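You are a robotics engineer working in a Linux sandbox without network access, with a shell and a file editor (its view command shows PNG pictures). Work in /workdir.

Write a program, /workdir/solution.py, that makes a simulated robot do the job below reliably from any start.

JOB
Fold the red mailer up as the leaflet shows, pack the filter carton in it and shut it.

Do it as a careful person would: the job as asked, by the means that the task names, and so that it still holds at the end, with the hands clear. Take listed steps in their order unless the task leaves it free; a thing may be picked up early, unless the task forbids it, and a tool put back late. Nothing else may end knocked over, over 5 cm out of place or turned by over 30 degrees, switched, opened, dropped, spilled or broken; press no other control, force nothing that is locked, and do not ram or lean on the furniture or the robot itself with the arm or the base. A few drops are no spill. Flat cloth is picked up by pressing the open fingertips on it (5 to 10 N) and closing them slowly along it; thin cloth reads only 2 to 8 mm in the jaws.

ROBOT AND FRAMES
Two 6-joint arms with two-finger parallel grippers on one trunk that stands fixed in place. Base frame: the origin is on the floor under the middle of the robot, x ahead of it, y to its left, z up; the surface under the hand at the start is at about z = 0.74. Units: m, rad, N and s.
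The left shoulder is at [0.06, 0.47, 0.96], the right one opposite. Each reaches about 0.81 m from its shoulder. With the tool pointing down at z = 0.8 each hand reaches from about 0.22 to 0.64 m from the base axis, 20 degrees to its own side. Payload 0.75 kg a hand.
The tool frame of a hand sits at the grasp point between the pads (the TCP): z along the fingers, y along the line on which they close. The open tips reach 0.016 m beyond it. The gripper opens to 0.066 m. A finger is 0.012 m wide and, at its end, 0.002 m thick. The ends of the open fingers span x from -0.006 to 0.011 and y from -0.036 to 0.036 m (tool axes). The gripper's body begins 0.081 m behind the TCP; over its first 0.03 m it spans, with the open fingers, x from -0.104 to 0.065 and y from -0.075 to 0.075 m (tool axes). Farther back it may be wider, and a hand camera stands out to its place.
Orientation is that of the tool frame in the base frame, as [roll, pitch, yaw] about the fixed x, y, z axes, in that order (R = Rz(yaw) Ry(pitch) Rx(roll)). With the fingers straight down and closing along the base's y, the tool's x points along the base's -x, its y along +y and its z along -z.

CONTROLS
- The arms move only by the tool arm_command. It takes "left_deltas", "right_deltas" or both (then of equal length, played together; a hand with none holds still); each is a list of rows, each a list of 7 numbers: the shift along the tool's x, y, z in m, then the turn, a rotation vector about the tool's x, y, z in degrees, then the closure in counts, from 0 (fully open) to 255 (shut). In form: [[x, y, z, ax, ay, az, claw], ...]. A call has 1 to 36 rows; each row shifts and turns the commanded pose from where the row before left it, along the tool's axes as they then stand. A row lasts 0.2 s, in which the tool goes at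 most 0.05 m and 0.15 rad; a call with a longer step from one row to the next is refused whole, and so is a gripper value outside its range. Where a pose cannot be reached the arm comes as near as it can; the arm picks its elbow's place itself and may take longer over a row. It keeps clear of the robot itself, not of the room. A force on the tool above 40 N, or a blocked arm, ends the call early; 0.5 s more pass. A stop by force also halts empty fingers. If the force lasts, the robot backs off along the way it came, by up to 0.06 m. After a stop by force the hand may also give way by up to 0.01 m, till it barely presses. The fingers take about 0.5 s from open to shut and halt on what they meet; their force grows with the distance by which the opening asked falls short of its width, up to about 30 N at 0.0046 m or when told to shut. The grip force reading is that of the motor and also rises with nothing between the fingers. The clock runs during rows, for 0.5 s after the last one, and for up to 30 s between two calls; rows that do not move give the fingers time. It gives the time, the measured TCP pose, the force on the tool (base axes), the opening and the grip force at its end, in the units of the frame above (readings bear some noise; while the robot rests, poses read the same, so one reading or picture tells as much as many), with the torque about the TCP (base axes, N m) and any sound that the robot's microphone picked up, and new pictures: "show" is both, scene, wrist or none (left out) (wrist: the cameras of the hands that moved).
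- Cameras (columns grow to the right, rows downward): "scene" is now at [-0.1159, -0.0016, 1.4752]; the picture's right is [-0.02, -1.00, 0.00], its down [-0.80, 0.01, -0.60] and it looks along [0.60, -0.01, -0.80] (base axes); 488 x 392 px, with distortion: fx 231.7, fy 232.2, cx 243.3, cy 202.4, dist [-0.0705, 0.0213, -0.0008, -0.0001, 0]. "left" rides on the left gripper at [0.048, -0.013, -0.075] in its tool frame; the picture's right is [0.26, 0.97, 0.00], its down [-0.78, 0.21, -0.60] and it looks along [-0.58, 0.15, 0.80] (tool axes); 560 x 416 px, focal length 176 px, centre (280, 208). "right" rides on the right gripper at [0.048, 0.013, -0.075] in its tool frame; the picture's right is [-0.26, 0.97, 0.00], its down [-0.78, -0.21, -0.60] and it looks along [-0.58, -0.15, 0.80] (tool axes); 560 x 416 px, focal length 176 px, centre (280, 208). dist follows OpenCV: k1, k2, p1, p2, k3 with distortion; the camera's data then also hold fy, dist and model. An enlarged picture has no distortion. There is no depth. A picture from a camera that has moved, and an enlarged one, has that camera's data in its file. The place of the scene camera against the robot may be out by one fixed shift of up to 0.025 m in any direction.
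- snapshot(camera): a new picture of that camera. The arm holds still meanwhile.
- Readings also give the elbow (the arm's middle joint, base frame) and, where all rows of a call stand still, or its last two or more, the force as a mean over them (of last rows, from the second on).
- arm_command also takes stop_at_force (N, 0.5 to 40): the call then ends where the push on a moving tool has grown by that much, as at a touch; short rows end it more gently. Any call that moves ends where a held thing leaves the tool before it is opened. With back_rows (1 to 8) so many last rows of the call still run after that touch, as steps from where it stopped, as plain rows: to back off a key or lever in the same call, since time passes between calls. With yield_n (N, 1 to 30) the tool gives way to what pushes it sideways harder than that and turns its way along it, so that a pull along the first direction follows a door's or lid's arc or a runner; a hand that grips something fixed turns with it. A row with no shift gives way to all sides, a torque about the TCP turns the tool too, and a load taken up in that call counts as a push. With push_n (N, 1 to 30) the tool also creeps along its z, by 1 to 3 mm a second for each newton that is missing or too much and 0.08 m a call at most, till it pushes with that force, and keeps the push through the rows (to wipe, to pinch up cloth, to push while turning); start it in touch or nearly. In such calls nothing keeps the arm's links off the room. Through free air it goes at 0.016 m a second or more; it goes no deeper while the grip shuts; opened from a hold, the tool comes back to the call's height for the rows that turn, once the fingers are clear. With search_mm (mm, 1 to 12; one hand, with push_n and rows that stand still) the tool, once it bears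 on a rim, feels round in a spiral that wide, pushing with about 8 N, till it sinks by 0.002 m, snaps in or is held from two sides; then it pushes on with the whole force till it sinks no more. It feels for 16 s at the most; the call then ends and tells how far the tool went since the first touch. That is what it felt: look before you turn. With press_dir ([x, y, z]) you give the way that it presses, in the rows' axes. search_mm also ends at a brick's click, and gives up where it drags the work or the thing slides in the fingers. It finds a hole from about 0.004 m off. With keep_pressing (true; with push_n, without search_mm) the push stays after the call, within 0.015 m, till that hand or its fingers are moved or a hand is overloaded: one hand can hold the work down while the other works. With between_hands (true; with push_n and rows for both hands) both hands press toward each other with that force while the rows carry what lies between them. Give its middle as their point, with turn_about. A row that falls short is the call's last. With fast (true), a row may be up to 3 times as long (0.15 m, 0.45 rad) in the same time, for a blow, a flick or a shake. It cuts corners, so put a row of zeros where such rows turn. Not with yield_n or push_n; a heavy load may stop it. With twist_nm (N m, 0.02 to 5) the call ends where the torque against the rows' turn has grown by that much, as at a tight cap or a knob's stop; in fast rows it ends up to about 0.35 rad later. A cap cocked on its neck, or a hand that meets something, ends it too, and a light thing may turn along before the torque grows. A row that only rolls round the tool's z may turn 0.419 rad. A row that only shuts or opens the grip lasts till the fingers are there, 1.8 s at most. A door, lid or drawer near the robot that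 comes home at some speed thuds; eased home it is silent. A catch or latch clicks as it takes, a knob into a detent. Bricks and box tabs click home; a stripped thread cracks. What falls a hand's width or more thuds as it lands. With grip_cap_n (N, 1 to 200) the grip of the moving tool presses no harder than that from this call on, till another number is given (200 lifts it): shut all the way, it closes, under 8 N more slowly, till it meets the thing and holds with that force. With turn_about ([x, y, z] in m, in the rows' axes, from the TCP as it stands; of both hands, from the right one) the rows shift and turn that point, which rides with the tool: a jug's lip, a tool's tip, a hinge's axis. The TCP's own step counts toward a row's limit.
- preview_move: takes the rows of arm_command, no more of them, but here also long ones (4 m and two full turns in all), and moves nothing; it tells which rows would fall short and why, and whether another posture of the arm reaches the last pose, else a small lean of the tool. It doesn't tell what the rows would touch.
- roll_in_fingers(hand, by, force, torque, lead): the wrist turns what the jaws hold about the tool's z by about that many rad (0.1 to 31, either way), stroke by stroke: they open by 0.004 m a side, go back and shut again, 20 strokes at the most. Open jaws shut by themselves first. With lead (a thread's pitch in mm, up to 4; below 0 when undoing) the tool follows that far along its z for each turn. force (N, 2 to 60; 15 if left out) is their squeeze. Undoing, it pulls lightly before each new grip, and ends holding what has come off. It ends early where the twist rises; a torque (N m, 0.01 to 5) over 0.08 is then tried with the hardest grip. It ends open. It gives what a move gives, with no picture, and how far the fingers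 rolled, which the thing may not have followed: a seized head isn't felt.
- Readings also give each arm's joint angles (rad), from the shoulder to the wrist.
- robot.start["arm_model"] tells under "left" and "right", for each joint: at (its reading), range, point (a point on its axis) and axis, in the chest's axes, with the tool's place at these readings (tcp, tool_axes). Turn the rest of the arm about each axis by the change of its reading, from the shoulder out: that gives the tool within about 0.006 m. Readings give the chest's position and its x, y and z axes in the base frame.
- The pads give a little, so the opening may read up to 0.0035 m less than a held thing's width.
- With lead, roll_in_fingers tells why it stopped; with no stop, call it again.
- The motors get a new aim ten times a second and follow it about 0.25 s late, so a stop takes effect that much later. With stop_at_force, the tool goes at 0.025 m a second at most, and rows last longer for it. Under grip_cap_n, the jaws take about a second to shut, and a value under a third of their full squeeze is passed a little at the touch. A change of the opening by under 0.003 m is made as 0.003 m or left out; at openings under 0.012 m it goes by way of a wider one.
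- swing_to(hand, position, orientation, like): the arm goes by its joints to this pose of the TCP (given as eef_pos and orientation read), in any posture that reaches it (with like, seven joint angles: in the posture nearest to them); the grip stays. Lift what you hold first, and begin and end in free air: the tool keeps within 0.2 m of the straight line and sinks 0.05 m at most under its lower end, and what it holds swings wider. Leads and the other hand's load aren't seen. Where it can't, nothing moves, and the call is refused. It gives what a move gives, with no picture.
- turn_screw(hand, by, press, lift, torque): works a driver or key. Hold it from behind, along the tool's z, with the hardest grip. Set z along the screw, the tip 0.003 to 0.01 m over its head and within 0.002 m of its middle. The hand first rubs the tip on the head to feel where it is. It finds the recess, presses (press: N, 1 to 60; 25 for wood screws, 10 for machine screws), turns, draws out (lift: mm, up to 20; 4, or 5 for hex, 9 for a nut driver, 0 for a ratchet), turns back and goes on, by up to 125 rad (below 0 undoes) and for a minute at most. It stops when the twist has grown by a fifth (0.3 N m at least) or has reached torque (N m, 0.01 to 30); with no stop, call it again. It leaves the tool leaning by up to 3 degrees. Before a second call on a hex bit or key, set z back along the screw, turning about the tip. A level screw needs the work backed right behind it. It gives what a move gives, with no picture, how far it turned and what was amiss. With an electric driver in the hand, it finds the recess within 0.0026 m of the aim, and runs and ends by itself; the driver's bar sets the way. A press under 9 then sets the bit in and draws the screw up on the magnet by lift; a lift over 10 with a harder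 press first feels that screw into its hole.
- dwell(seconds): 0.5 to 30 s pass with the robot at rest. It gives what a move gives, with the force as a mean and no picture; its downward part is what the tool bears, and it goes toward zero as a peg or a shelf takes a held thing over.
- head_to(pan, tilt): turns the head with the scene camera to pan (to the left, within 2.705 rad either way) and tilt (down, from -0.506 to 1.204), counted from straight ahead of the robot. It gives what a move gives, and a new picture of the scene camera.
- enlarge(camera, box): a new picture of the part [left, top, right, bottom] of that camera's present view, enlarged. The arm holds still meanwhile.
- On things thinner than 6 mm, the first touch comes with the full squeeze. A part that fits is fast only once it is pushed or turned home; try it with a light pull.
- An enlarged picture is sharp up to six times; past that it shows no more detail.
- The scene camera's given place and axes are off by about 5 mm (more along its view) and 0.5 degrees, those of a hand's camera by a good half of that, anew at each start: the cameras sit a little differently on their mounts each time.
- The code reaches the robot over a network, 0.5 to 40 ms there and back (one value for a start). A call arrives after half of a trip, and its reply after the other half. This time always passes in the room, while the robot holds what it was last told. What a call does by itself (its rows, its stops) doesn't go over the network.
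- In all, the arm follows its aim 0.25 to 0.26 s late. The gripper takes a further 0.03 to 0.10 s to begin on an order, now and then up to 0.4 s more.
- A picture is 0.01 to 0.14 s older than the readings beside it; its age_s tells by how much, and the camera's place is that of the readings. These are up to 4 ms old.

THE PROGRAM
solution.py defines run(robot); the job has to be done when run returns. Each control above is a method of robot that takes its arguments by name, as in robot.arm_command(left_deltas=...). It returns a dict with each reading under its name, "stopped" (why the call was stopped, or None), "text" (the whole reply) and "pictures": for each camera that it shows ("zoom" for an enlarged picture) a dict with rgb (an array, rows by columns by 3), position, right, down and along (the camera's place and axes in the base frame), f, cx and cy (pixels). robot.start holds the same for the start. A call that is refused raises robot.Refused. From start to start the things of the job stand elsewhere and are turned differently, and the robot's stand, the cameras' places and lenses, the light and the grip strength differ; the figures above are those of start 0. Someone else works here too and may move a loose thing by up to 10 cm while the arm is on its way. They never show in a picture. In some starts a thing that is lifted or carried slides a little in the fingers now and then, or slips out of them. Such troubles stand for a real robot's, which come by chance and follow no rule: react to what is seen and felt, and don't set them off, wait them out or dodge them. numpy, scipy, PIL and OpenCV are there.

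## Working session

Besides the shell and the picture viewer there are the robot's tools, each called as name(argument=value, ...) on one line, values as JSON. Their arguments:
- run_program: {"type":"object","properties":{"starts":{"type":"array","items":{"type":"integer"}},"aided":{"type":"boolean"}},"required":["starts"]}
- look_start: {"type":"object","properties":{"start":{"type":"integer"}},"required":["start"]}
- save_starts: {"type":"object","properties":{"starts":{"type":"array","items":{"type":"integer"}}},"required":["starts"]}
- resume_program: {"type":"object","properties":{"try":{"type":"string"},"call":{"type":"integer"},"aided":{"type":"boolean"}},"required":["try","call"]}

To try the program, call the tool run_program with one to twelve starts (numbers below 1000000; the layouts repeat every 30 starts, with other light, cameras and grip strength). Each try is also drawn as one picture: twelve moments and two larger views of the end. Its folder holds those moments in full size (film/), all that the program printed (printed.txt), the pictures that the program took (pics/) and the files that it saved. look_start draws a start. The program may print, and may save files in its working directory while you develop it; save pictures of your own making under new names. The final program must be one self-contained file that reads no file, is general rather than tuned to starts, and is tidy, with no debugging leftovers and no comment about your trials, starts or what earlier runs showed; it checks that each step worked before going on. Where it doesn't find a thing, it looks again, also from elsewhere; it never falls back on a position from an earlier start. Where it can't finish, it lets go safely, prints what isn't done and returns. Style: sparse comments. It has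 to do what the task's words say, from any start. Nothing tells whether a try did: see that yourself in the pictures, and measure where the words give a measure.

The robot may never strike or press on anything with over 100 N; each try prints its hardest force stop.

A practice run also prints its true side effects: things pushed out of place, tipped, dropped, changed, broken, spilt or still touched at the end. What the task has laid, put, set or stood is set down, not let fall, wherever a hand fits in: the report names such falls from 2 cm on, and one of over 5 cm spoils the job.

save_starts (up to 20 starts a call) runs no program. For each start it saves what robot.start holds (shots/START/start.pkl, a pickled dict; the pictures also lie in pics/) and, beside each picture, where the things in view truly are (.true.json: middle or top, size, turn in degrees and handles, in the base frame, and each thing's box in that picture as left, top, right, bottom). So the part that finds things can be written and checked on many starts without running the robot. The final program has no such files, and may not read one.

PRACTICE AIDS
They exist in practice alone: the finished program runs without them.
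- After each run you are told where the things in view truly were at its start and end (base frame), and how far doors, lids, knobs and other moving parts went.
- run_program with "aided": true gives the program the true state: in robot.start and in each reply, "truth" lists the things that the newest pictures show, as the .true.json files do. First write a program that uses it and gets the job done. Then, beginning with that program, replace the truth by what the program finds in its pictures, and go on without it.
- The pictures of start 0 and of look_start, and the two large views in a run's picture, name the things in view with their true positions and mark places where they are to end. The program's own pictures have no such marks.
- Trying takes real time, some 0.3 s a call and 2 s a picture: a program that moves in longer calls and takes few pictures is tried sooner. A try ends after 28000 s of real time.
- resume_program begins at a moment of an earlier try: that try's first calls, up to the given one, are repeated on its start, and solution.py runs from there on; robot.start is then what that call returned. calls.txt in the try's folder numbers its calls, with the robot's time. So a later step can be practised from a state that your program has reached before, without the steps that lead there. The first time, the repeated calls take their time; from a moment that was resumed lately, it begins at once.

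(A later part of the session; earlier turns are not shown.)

```bash
cd /workdir && cat src/h_walls.py src/i_lid.py
```

```text
# ---------------------------------------------------------------- folding

# Where the mailer has to lie for the hands to get at the front wall, at the back wall and at the rest.
FRONT_PLACE, BACK_PLACE, TRAY_PLACE = on_table(372, -50, 0), on_table(343, -30, -32), on_table(408, 12, -90)


def sprung(peak):
    """The angle by which a crease springs back."""
    return min(peak, 4.6 + 0.46 * peak, 68.0)


def ear(side, end):
    return ("front ear" if end < 0 else "back ear"), side


def side_chain(side):
    return [(name, side) for name in ("outer", "top", "inner")]


class Folder(Hands):
    def pry(self, arm, crease, azimuth, length, grip, top=39):
        """Bends a flat flap up a little: one finger stands behind its crease, the other clamps its edge."""
        out, crease = heading(azimuth), vec(*crease, 0)

        def pose(point, tilt, across):
            return self.at(point - across * (out * cos(tilt) + EZ * sin(tilt)), leaning(azimuth, -tilt, 0))

        def outer(distance, z, tilt):
            return pose(crease + out * distance + EZ * z, tilt, gap / 2)

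        gap, down = min(65.0, length + 9), -EZ * (grip + 2)
        self.reach({arm: outer(length + 6, 10, -8)}, gap)
        self.move({arm: [Way(outer(length + 6, 1, -8)), Way(outer(length + 6, 1, -8), None, -2 * EZ),
                         Way(outer(length - 1, 1, -8), None, self.direction(-2 * out - 2 * EZ)),
                         Way(outer(length - 1, 1, -2.4), None, down)]}, 25)
        self.note("pressed", arm)
        self.move({arm: [Way(outer(length - 1, 1, -2.4), 0, down)]}, 20, grip_cap_n=grip)
        self.note("clamped", arm)
        pivot = crease - out * 3 + EZ * (CARD + 1)
        path = [Way(pose(pivot, angle - 3, -length / 2 - 2), 0, down) for angle in np.linspace(3, top, 14)]
        self.move({arm: path[:1]}, 40)
        self.move({arm: path[1:]}, 40)
        self.note("pried", arm)
        last = path[-1].pose
        loose = last.moved(EZ * 3)
        self.move({arm: [Way(last, 0), Way(loose, gap), Way(loose), Way(loose),
                         Way(loose.moved(-last.R[:, 2] * 25 + self.direction(out * 3)))]}, 60)
        self.move({arm: [Way(Pose(last.p + EZ * 70, path[0].pose.R))]}, 120, free=True, grip_cap_n=200)

    def arc(self, side, x, angle, R, radius=46.0, force=0.06):
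        """Closed fingers behind the front (-1) or the back wall (1) as it stands at an angle."""
        out = EY * side
        along, normal = out * cos(angle) + EZ * sin(angle), out * sin(angle) - EZ * cos(angle)
        slope = np.degrees(np.arctan2(-R[2, 2], -side * R[1, 2])) + 22
        face = along if angle > slope else out * cos(slope) + EZ * sin(slope)
        corner = vec(x, side * HALF_Y, CARD / 2) + along * WALL - face * (WALL - radius) + normal * CARD / 2
        tip = corner + 2 * R[:, 1] * np.sign(R[:, 1] @ normal) + abs(R[:, 0] @ normal) * 4 * normal
        return Way(self.at(tip, R), 0, self.mailer.R @ normal * -force * sprung(angle) * 46 / radius)

    def set_crease(self, arm, arc, start, peak, wait=13):
        """Folds a flap past its place, waits for the crease to take, and lets it spring back."""
        self.move({arm: [arc(angle) for angle in np.linspace(start, peak - 12, 16)]}, 60)
        self.move({arm: [arc(angle) for angle in np.linspace(peak - 9, peak, 4)]}, 30)
        self.note("peak", arm)
        self.take(self.robot.dwell(seconds=wait))
        self.note("dwelt", arm)
        self.move({arm: [Way(arc(angle).pose) for angle in np.linspace(peak, 70, 8)]}, 90)
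        self.note("released", arm)

    def fold_front(self, peak):
        self.press({self.left: self.at((-35, 25, CARD + 2), leaning(90, 30, 90))}, 60, 14)
        R = leaning(-85, 35, 0)
        self.reach({self.right: self.at((-35, -116, 4), R)}, 0)
        self.move({self.right: [Way(self.at((-35, -102, 3), R))]}, 40)
        self.set_crease(self.right, lambda angle: self.arc(-1, -35, angle, R), 15, peak)
        self.angles["front"] = 85.0
        self.leave(self.left, self.right)

    def hold_side_wall(self):
        self.press({self.right: self.at((131, -15, CARD + 1), leaning(-12, 36, -90))}, 0, 16)

    def lift_lid(self, peak=72):
        """Raises the lid on the flat of one open finger under the tuck flap, which bends the back wall's crease."""
        def way(point, lean):
            R = leaning(90, lean, 0)
            return Way(self.at(point + OPEN / 2 * R[:, 1] * np.sign(R[2, 1]), R))

        def arc(angle, radius=36):
            give = min(angle, 20)
            bent = {"back": angle, "lid": self.angles["lid"] + 0.55 * give, "tuck": self.angles["tuck"] + 0.15 * give}
            point = placed(bent)["tuck"]((-20, 204.3 + radius + angle / 40, -CARD / 2))
            return way(point, np.interp(angle, (0, 20), (55, 68)))

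        self.hold_side_wall()
        start = self.angles["back"]
        under = placed(self.angles)["tuck"]((-20, 204.3 + 36, 0)) * (1, 1, 0) + 3 * EZ
        self.reach({self.left: way(under + (0, 22, 2), 55).pose}, OPEN)
        self.move({self.left: [way(under, 55)]}, 40)
        self.note("under", self.left)
        self.move({self.left: [arc(angle) for angle in np.linspace(start + 2, peak, 16)]}, 70)
        self.note("lifted", self.left)
        self.move({self.left: [arc(angle) for angle in np.linspace(peak, 26, 7)] + [arc(26, 70)]}, 110)
        self.note("lowered", self.left)
        self.angles["back"] = 34.0
        self.leave(self.left, self.right, back=30, up=30)

    def fold_back(self, peak):
        def way(x, y, z, lean):
            return Way(self.at((x, y, z), leaning(90, lean, 0)))

        self.hold_side_wall()
        self.reach({self.left: way(-20, 215, 58, 70).pose}, 0, back=45, up=0)
        self.move({self.left: [way(-15, 160, 58, 72), way(-10, 130, 68, 78), way(-2, 100, 68, 78), way(10, 80, 62, 72)]}, 60)
        self.note("in", self.left)

        def arc(angle):
            return self.arc(1, 20, angle, leaning(90, np.interp(angle, (70, 150), (68, 48)), 0), 64)

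        self.set_crease(self.left, arc, 80, peak)
        self.angles["back"] = 83.0
        self.leave(self.left, self.right, back=70, up=20)

    def hold_floor(self, side):
        """The hand of one side presses the floor down."""
        self.press({self.arm_at(side): self.at((25, -16, CARD + 1), leaning(0, 18, -90), side)}, 0, 12, back=70, up=10)

    def fold_ear(self, side, end, peak, radius=31.0, height=28.0):
        """Sweeps the front (-1) or the back ear (1) of one side in."""
        arm = self.arm_at(side)
        wall = self.angles["front" if end < 0 else "back"]
        hinge = vec(85, end * (HALF_Y + height * cos(wall)), height)

        def arc(angle):
            azimuth = np.interp(angle, (0, 140), (10, -22) if end > 0 else (-5, 0))
            R = leaning(azimuth, np.interp(angle, (0, 140), (45, 52 if end > 0 else 47)), azimuth - 90)
            along, normal = vec(cos(angle), -end * sin(angle), 0), vec(sin(angle), end * cos(angle), 0)
            tip = hinge + along * radius + normal * (CARD / 2 + 5 * abs(R[:, 0] @ normal) + 2 * abs(R[:, 1] @ normal))
            return Way(self.at(tip, R, side), 0, self.direction(-0.025 * sprung(max(angle, 0)) * normal, side))

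        self.reach({arm: arc(-25).pose}, 0, back=40, up=0)
        self.note("at ear", arm)
        self.set_crease(arm, arc, -10, peak)
        self.angles[ear(side, end)] = 85.0
        self.leave(arm, back=50, up=0)

    def straighten(self, side, end):
        """Pushes the front (-1) or the back wall (1) upright, till its ears stand on the floor."""
        arm, R = self.arm_at(side), leaning(0, 46, -70)
        stroke = ((100, 112, 100), (100, 48, 100)) if end > 0 else ((70, -84, 38), (70, -58, 38))
        away, home = (self.at(point, R, side) for point in stroke)
        self.reach({arm: away}, 0, back=50, up=0)
        self.move({arm: [Way(home, None, self.direction(-end * EY))]}, 40)
        self.note("upright", arm)
        self.move({arm: [Way(away)]}, 90)
        self.leave(arm, back=50, up=0)

    def check_raised(self, side):
        view = self.zoom(*self.framing())
        chains = [dict(zip(side_chain(side), angles)) for angles in ((0, 0, 0), (10, 6, 5), (13, 8, 7), (16, 10, 8))]
        scores = [fit_mailer(view, self.mailer, {**self.angles, **chain}, side_chain(side), (5, 3)).score for chain in chains]
        self.note("raised %s" % np.round(scores))
        if scores[0] == max(scores):
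            raise Stopped("the side wall is not on the finger")

    def roll_side(self, side, y=-17.0):
        """Raises an outer wall, rolls the inner wall over it and presses its tab home."""
        arm, holder = self.arm_at(side), self.arm_at(-side)

        def way(outer, top, inner, lean, gap, radius=37.0, force=0.0):
            frame = placed({("outer", 1): outer, ("top", 1): top, ("inner", 1): inner})["inner", 1]
            R = leaning(0, lean, np.interp(outer, (0, 70), (-175, -90)))
            tip = frame((148.2 + radius, y, -CARD / 2 - 1))
            if outer + top + inner < 95:
                tip = frame((199.3, y, 0)) - 11 * EZ
            return Way(self.at(tip + gap / 2 * R[:, 1], R, side), gap, self.direction(force * frame.R[:, 2], side))

        # The other hand tips the mailer, so that a finger fits under the flat wall.
        grip = self.grasp_front(-side, 50, 30, 25)
        tipped = Pose((-side * HALF_X, 0, 3), about(EY, -6 * side)) @ Pose((side * HALF_X, 0, 0))
        self.move({holder: [Way(self.mailer @ tipped @ grip)]}, 40)
        self.note("lifted", holder)
        R = leaning(0, 40, -175)
        self.reach({arm: self.at((216, y, 13), R, side)}, 0)
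        self.move({arm: [Way(self.at((194, y, 13), R, side))]}, 40)
        self.move({arm: [way(14, 4, 3, 40, 0), way(19, 7, 5, 38, 0)],
                   holder: [Way(self.mailer @ grip), Way(self.mailer @ grip, None, -5 * EZ)]}, 30)
        self.note("down", arm)
        self.check_raised(side)
        self.move({arm: [way(*stage) for stage in (
            (26, 10, 8, 34, 0), (40, 11, 10, 30, 0), (55, 11, 10, 24, 0), (70, 11, 10, 20, 0, 40),
            (88, 12, 10, 18, 0, 39, 1), (90, 25, 12, 18, 30, 38, 2), (90, 40, 12, 18, 50, 37, 3),
            (90, 60, 12, 18, 58, 37, 3), (90, 80, 12, 18, 58, 37, 3), (90, 100, 12, 18, 52, 37, 3),
            (90, 115, 15, 16, 44, 37, 3))]}, 40)
        self.note("over", arm)
        self.release(holder)
        self.park(holder)
        self.move({arm: [way(90, 115, 30, 10, 36, 37, 2)]}, 30)
        self.take(self.robot.dwell(seconds=6))
        self.note("dwelt", arm)
        self.move({arm: [way(90, 100, 55, 2, 28, 37, 2), way(90, 95, 66, -4, 23, 36, 1)]}, 30)
        self.note("rolled", arm)
        seated = self.seat_tab(side, y)
        self.release(arm, 26 if seated else OPEN)
        chain = side_chain(side)
        self.angles.update(zip(chain, (90.0, 82.0, 97.0) if seated else (50.0, 53.0, 44.0)))
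        if seated:
            self.angles.update(dict.fromkeys(["front", "back", ear(side, -1), ear(side, 1)], 89.0))
            self.loose = [name for name in self.loose if name not in (*chain[1:], ear(side, -1), ear(side, 1))]

    def seat_tab(self, side, y):
        """Squeezes a double wall shut and strokes it down in a light grip till its tab clicks into the floor."""
        arm = self.arm_at(side)

        def way(x, z, lean, gap, force=0.0):
            return Way(self.at((x, y, z), leaning(0, lean, -90), side), gap, -force * EZ)

        self.sounds = []
        for stage in ((82, 24, -1, 15), (84, 24, 3, 9), (84.5, 24, 0, 0)):
            self.move({arm: [way(*stage)] * 2}, 30)
            self.note("squeezed", arm)
        if not 6.5 < arm.width < 11.5:
            return False
        for grip in (12, 15, 18):
            self.move({arm: [way(84.5, 24, 0, 13, 3)] * 2}, 30)
            self.note("eased", arm)
            self.move({arm: [way(84.5, 24, 0, 0, 6)] * 6}, 30, grip_cap_n=grip)
            self.note("pinched", arm)
            for z, force in ((23, 12), (21, 16), (18, 19), (15, 21), (12, 22), (10, 25)):
                home = "click" in self.sounds and force > 20
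                self.move({arm: [way(84.5, z, 0, 0, force)]}, 20)
                self.note("down %d" % force, arm)
                if home:
                    break
            if "click" in self.sounds:
                return True
            self.move({arm: [way(84.5, 16, 0, 0), way(84.5, 16, 0, 13), way(84.5, 16, 0, 13)]}, 30)
        return False


# ---------------------------------------------------------------- packing and shutting

CARTON_PLACE = on_table(525, -275, 90)


class Packer(Folder):
    def take_carton(self, target, depth=13.0):
        """Lifts the carton a little and turns it, clear of the mailer. Returns the hand's pose for the target."""
        arm, options = self.right, []
        measure = self.clearance(arm)
        for half, camera in np.ndindex(2, 2):
            grip = Pose((0, 0, CARTON[2] - depth), leaning(0, 0, 90 + 180 * camera))
            take, put = self.carton @ Pose(R=about(EZ, 180 * half)) @ grip, target @ grip
            q = [arm.joints_for(pose) for pose in (take, put)]
            room = [measure(arm.joints_for(pose.moved(EZ * 30))) / 30 for pose in (take, put) if pose.p[1] < -110]
            score = sum(min(value, 0.4) for value in (*map(arm.margin, q), *room)) - 0.03 * abs(q[0][5] - q[1][5])
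            options.append((score, take, put))
        self.note("grips %s" % np.round([100 * o[0] for o in options]))
        _, take, put = max(options, key=lambda option: option[0])
        self.reach({arm: take}, OPEN, back=45, up=0, watch=self.watch_carton)
        self.move({arm: [Way(take, 0)] * 6}, grip_cap_n=25)
        self.note("took", arm)
        self.carrying = take
        self.check_hold()
        self.move({arm: [Way(take.moved(EZ * 15))]}, 60, free=True)
        turning = vec(np.clip(take.p[0], 380, 440), -265, take.p[2] + 18)
        self.move({arm: [Way(Pose(turning, R)) for R in (take.R, take.toward(put, 0.5).R, put.R)]}, 120, free=True)
        self.check_hold()
        return put

    def check_hold(self):
        if abs(self.right.width - CARTON[0]) > 5:
            raise Stopped("the carton is not between the fingers")

    def put_carton(self, put, gap):
        arm = self.right
        self.check_hold()
        self.move({arm: [Way(put.moved(-put.R[:, 2] * 10))]}, 60, free=True)
        self.move({arm: [Way(put, None, -2 * EZ)]}, 25)
        self.note("down", arm)
        self.carrying = None
        self.move({arm: [Way(put, gap), Way(put), Way(put), Way(put), Way(put.moved(-put.R[:, 2] * 68))]}, 60,
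                  grip_cap_n=200)

    def carton_in_the_way(self):
        x, y, _ = self.carton(block(*zip(CARTON * -0.5, CARTON * 0.5))).T
        return np.any((y > -215) | (np.abs(x - TRAY_PLACE.p[0] + 17) < 60) & (y > -300))

    def set_carton_aside(self):
        if np.linalg.norm(self.body() - CARTON_PLACE.p, axis=1).min() < 75:
            self.bring(self.mailer.moved((TURNING_PLACE - self.mailer(BLANK_MIDDLE)) * (1, 1, 0)), 30)
            self.find_carton()
        put = self.take_carton(CARTON_PLACE)
        self.move({self.right: [Way(put.moved(EZ * 15))]}, 120, free=True)
        self.carton = CARTON_PLACE
        self.put_carton(put, OPEN)

    def pack(self, tilt=14.0):
        """Puts the carton in, leaning the hand away from the upright lid."""
        arm = self.right
        if np.linalg.norm((self.body() - self.carton.p)[:, :2], axis=1).min() < 90:
            self.bring(on_table(390, 80, -90), 20)
            self.find_carton()
            return self.set_carton_aside()
        edge = self.mailer @ Pose((0, -19, CARD), about(EX, tilt))
        put = self.take_carton(edge @ Pose((0, CARTON[0] / 2, 0), about(EZ, 90)))
        over = put.moved(-put.R[:, 2] * 68)
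        beside = over.moved(self.direction(EX * 165))
        self.move({arm: [Way(Pose((*beside.p[:2], TABLE + 35), put.R)), Way(beside), Way(over)]}, 120, free=True)
        self.note("over", arm)
        self.put_carton(put, 57)
        self.move({arm: [Way(over.moved(self.direction(vec(60, -20, 30))))]}, free=True)

    def hold_carton(self, side):
        """The hand of one side presses the carton, and so the mailer, down."""
        pose = self.at((10, -3, CARD + CARTON[2]), leaning(-85, 28, -90), side)
        self.press({self.arm_at(side): pose}, 0, 12, back=60, up=10)

    def fold_tuck(self, peak, side=1):
        """Takes the tuck flap by its side and rolls it over toward the front."""
        arm = self.arm_at(side)
        grip = mirrored(Pose((54, 204.3 + 22, 0), axes(vec(-cos(15), -sin(15), 0), -EZ)), side)

        def way(angle, gap=0):
            return Way(self.mailer @ placed({**self.angles, "tuck": angle})["tuck"] @ grip, gap)

        start = self.angles["tuck"]
        self.reach({arm: way(start).pose}, 40, back=50, up=0)
        self.move({arm: [way(start)] * 5}, grip_cap_n=200)
        self.note("tuck held", arm)
        for angles in np.array_split(np.linspace(start, peak, 12), 3):
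            self.move({arm: [way(angle) for angle in angles]}, 90)
            self.note("tuck", arm)
        self.move({arm: [way(angle) for angle in np.linspace(peak, peak - 52, 5)]}, 90)
        self.note("tuck back", arm)
        self.release(arm, 30, 50)
        self.angles["tuck"] = 56.0

    def fold_wing(self, side, peak, radius=33.0, height=108.0):
        """Sweeps a wing of the upright lid in."""
        arm = self.arm_at(side)

        def arc(angle):
            lid = np.interp(angle, (0, 30, 70, 140), (0, 10, 5, -8))
            hinge = vec(77, HALF_Y + 1 - (height - WALL) * sin(lid), height)
            azimuth = np.interp(angle, (0, 140), (10, -22))
            R = leaning(azimuth, np.interp(angle, (0, 140), (55, 58)), azimuth - 90)
            along, normal = vec(cos(angle), -sin(angle), 0), vec(sin(angle), cos(angle), 0)
            tip = hinge + along * radius + normal * (CARD / 2 + 5 * abs(R[:, 0] @ normal) + 2 * abs(R[:, 1] @ normal))
            return Way(self.at(tip, R, side), 0, self.direction(-0.04 * sprung(max(angle, 0)) * normal, side))

        self.reach({arm: arc(-25).pose}, 0, back=40, up=0)
        self.set_crease(arm, arc, -10, peak)
        self.angles["wing", side] = 88.0
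        self.leave(arm, back=50, up=0)

    def leave_carton(self, side):
        arm = self.arm_at(side)
        here = self.planned(arm)
        self.move({arm: [Way(here.moved(self.direction(vec(*shift), side)))
                         for shift in ((0, 0, 0), (0, -3, 6), (3, -32, 55), (40, -50, 80))]}, free=True)

    def shut_lid(self):
        """Clamps the corner of lid and tuck flap between the fingertips, leads the flap in and presses the lid home."""
        arm = self.right

        def way(lid, tuck, ahead, aside, gap, force, off=0.0):
            R = about(EX, ahead) @ leaning(0, aside, 180)
            across = vec(0, cos(ahead), sin(ahead))
            frames = placed({**self.angles, "lid": lid, "tuck": tuck or 0})
            if tuck:
                middle = frames["tuck"]((0, 204.3 + 32.5, -CARD / 2)) + across * gap / 2
            else:
                middle = frames["lid"]((0, 204.3 - 31, -CARD / 2)) - across * gap / 2
            middle += vec(0, -sin(ahead), cos(ahead)) * (off + 5 * sin(aside))
            return Way(self.at(middle, R), gap, -force * EZ)

        tuck = self.angles["tuck"]
        self.reach({arm: way(0, tuck, 0, 28, 44, 0, 10).pose}, 44, back=20, up=0)
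        for stage in ((2, tuck + 6, 0, 26, 44, 1), (8, 80, 0, 22, 44, 3), (16, 100, 0, 18, 44, 4), (16, 100, 0, 18, 32, 4),
                      (24, 112, 0, 15, 32, 4), (35, 116, 5, 12, 32, 4), (50, 116, 18, 8, 32, 3), (62, 116, 28, 5, 32, 3),
                      (71, 114, 34, 5, 32, 3), (72, None, 15, 5, 38, 3), (74, None, 5, 5, 60, 3), (82, None, 2, 5, 60, 3),
                      (92, None, 0, 5, 60, 5)):
            self.move({arm: [way(*stage)]}, 40)
            self.note("lid %s" % (stage,), arm)
        self.take(self.robot.dwell(seconds=15))
        self.note("dwelt", arm)
        self.move({arm: [way(92, None, 0, 5, 60, 0), way(90, None, 0, 5, 60, 0, 25)]}, 30)
        self.note("off", arm)
        self.angles.update(lid=91.0, tuck=88.0)
        self.leave(arm)
```

```bash
cd /workdir && cat src/j_job.py; cat build.py x.sh dev/xlib.py dev/x1.py
```

```text
# ---------------------------------------------------------------- the job

class Job(Packer):
    def achieve(self, what, done, action, place=None, creases=(), within=12.0, tries=4):
        """Repeats an action till the pictures show that it has worked."""
        for _ in range(tries):
            if done():
                return
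            before = dict(self.angles)
            try:
                if place:
                    self.bring(place, within)
                self.note("== " + what)
                action()
            except Stopped as stop:
                self.note("stopped: %s" % stop)
                print(f"Broke off trying {what}: {stop}")
                self.back_off()
                within = max(within / 2, 8)
            self.park(*self.arms)
            self.look(creases, before)
        if not done():
            raise Failure(f"the robot did not manage {what}")

    def folded(self, crease, angle):
        return lambda: self.angles[crease] > angle

    def clear_the_way(self):
        def done():
            self.find_carton()
            return not self.carton_in_the_way()

        self.achieve("to set the carton aside", done, self.set_carton_aside, tries=6)

    def raise_front(self):
        def action():
            if self.angles["front"] > 7:
                self.fold_front(140)
            else:
                self.pry(self.right, (-45, -HALF_Y), -90, WALL, 19)
                self.angles["front"] = 13.0

        self.achieve("to fold the front wall up", self.folded("front", 74), action, FRONT_PLACE, ["front"], tries=8)

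    def raise_back(self):
        def lift_tuck():
            self.pry(self.left, (-20, 204.3), 90, 46.5, 18)
            self.angles["tuck"] = 15.0

        self.achieve("to get under the lid", self.folded("tuck", 7), lift_tuck, FRONT_PLACE, ["tuck"], tries=6)
        self.achieve("to lift the lid", self.folded("back", 24), self.lift_lid, BACK_PLACE, ["back", "lid"], within=8)
        self.achieve("to fold the back wall up", self.folded("back", 70), lambda: self.fold_back(147),
                     BACK_PLACE, ["back", "lid"], within=9)

    def fold_ears(self):
        for side in (1, -1):
            def open_ends():
                return [end for end in (-1, 1) if self.angles[ear(side, end)] < 68]

            def action():
                self.hold_floor(-side)
                for end in open_ends():
                    self.fold_ear(side, end, 142)
                self.leave(self.arm_at(-side), back=80, up=10)

            self.achieve("to fold the ears in", lambda: not open_ends(), action, TRAY_PLACE,
                         ["back", "front", ear(side, -1), ear(side, 1)])

    def square_walls(self):
        def leaning_ends():
            return [end for end, wall in ((1, "back"), (-1, "front")) if self.angles[wall] < 80]

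        def action():
            self.hold_floor(1)
            for end in leaning_ends():
                self.straighten(-1, end)
            self.leave(self.right, back=80, up=10)

        self.achieve("to set the walls upright", lambda: not leaning_ends(), action, TRAY_PLACE, ["back", "front"])

    def roll_sides(self):
        for side in (-1, 1):
            self.achieve("to lock the side walls", self.folded(("outer", side), 84), lambda: self.roll_side(side),
                         TRAY_PLACE, [("outer", side)])

    def pack_carton(self):
        def action():
            self.find_carton()
            self.pack()

        self.achieve("to pack the carton", self.carton_is_in, action, TRAY_PLACE, within=14, tries=6)

    def fold_flaps(self):
        for side in (1, -1):
            def action():
                self.hold_carton(-side)
                if self.angles["tuck"] < 40:
                    self.fold_tuck(112, side)
                if self.angles["wing", side] < 76:
                    self.fold_wing(side, 142)
                self.leave_carton(-side)

            self.achieve("to fold the lid's flaps in", lambda: self.angles["tuck"] > 40 and self.angles["wing", side] > 76,
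                         action, TRAY_PLACE, ["lid", "tuck", ("wing", side)], within=24)

    def close(self):
        self.achieve("to shut the lid", self.folded("lid", 85), self.shut_lid, TRAY_PLACE, ["lid"], within=32, tries=1)

    def stages(self):
        return [("find the mailer", self.get_bearings), ("make room", self.clear_the_way),
                ("fold the front wall up", self.raise_front), ("fold the back wall up", self.raise_back),
                ("fold the ears in", self.fold_ears), ("set the walls upright", self.square_walls),
                ("lock the side walls", self.roll_sides), ("pack the carton", self.pack_carton),
                ("fold the lid's flaps in", self.fold_flaps), ("shut the lid", self.close)]


def run(robot):
    job = Job(robot)
    stages = job.stages()
    try:
        while stages:
            stages[0][1]()
            stages.pop(0)
        print("The mailer is folded, packed and shut.")
    except Exception as trouble:
        print(f"Gave up: {trouble}. Not done: {', '.join(name for name, _ in stages)}.")
        job.back_off()
import sys,glob,base64,zlib,pickle,re
src=''.join(open(f).read() for f in sorted(glob.glob('/workdir/src/*.py')))
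if len(sys.argv)>1:
    src+=open('/workdir/dev/devlib.py').read()+open(sys.argv[1]).read()
    raw=open(sys.argv[2],'rb').read() if len(sys.argv)>2 else b''
    src+='\nSTATE=%r\n'%base64.b64encode(raw).decode()
    if raw: print('resume at call',pickle.loads(zlib.decompress(raw))[2])
else:
    src=''.join(l for l in src.splitlines(True) if not re.match(r'\s*(self\.note\w*\(|arm\.quality)',l))
    assert 'note' not in src
compile(src,'solution.py','exec'); open('/workdir/solution.py','w').write(src)
#!/bin/bash
# x.sh dev/xN.py [ck]
cd /workdir; cat dev/xlib.py $1 > /tmp/x.py; python3 build.py /tmp/x.py $2
DRY = False
def look(b, tag, P=(0, 30, 30), r=230):
    v = b.zoom(b.mailer(P), r); tr(b, tag); return v
def ang(b, k): return b.robot.truth[true_name(k)]['now']
def sync(b):
    t = true_pose(b)
    if not hasattr(b, 'shift'): b.shift = b.mailer @ t.inv()
    b.mailer = b.shift @ t; b.angles = true_angles(b)
def has_truth(b): return not DRY and 'red mailer' in b.robot.truth and hasattr(b, 'shift')
def note(b, tag, arm=None):
    if DRY: return
    txt = ''
    if tag.startswith('=='): checkpoint(b, 'c%d' % b.robot.n, True)
    if arm:
        g = b.planned(arm); B = b.mailer.inv()
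        txt = f"{arm.name[0]} {B(arm.pose.p)} err{B.R @ (arm.pose.p - g.p)} rot{np.degrees(B.R @ rotvec_of(arm.pose.R @ g.R.T))} F{B.R @ vec(*b.reply[arm.name + '_force'])} w{arm.width:.1f}"
    if not has_truth(b): return log(f"[{b.robot.n}] {tag} {txt}")
    m = b.robot.truth['red mailer']
    t = b.mailer.inv() @ b.shift @ true_pose(b); now = true_angles(b); old = getattr(b, 'noted', {}); b.noted = {**now, **{k: v for k, v in old.items() if abs(now[k] - v) < 1}}
    log(f"[{b.robot.n}] {tag} {txt} | d{t.p[:2]} {t.yaw:.0f} z{m['centre'][2]*1000-740:.0f} t{m['tilt']}", ' '.join(f"{short(k)}={v:.0f}" for k, v in now.items() if abs(v - old.get(k, 0)) >= 1))
def note_found(b):
    if 'red mailer' in b.robot.truth: b.shift = b.mailer @ true_pose(b).inv()
    log(f'[{b.robot.n}] found', b.mailer.p, '%.1f' % b.mailer.yaw, 'shift', (b.mailer.p - true_pose(b).p, wrap(b.mailer.yaw - true_pose(b).yaw)) if hasattr(b, 'shift') else '')
def note_calibration(b, arm, good):
    log(f'[{b.robot.n}] calibrated', arm.name, good, getattr(arm, 'quality', None), 'offs', np.degrees(arm.offsets), 'hand', arm.hand.p, np.degrees(rotvec_of(arm.hand.R)))
def note_sight(b, s):
    if DRY: return
    txt = ' '.join(f"{short(k)}={v:.0f}" for k, v in s.angles.items() if abs(v) > 3 and k in b.loose)
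    if has_truth(b):
        t = s.pose.inv() @ b.shift @ true_pose(b); now = true_angles(b)
        txt += f" | off{t.p[:2]} {t.yaw:.1f} " + ' '.join(f"TRUE {short(k)}={v:.0f}" for k, v in now.items() if abs(v - s.angles[k]) > 3.5)
    log(f"[{b.robot.n}] t{b.reply.get('time_s', 0):.0f} SEEN {s.pose.p[:2]} {s.pose.yaw:.0f} h{s.hits:.2f} {txt}")
def true_carton(b):
    c = b.robot.truth['filter carton']; return b.shift @ on_table(1000 * c['centre'][0], 1000 * c['centre'][1], c['yaw'])
def note_carton(b, pose, score, hits):
    txt = ''
    if has_truth(b) and 'filter carton' in b.robot.truth:
        t = pose.inv() @ true_carton(b); txt = f"off{t.p[:2]} {wrap(2 * t.yaw) / 2:.1f}"
    log(f"[{b.robot.n}] CARTON {pose.p[:2]} {pose.yaw:.0f} s{score:.2f} h{hits:.2f} {txt}")
for _f in (note, note_found, note_calibration, note_sight, note_carton): setattr(Rig, _f.__name__, _f)
def stages(b, first=0, last=99):
    for k, (name, go) in enumerate(b.stages()):
        if first <= k <= last:
            log('#### stage', k, name)
            try: go()
            except Failure as e:
                log('GAVE UP', e); print('GAVE UP', k, name, e); checkpoint(b, 'fail'); b.back_off(); return False
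            checkpoint(b, str(k))
    print('stages done; robot s', b.reply.get('time_s')); return True
def experiment(b):
    stages(b, 0, 9)
```

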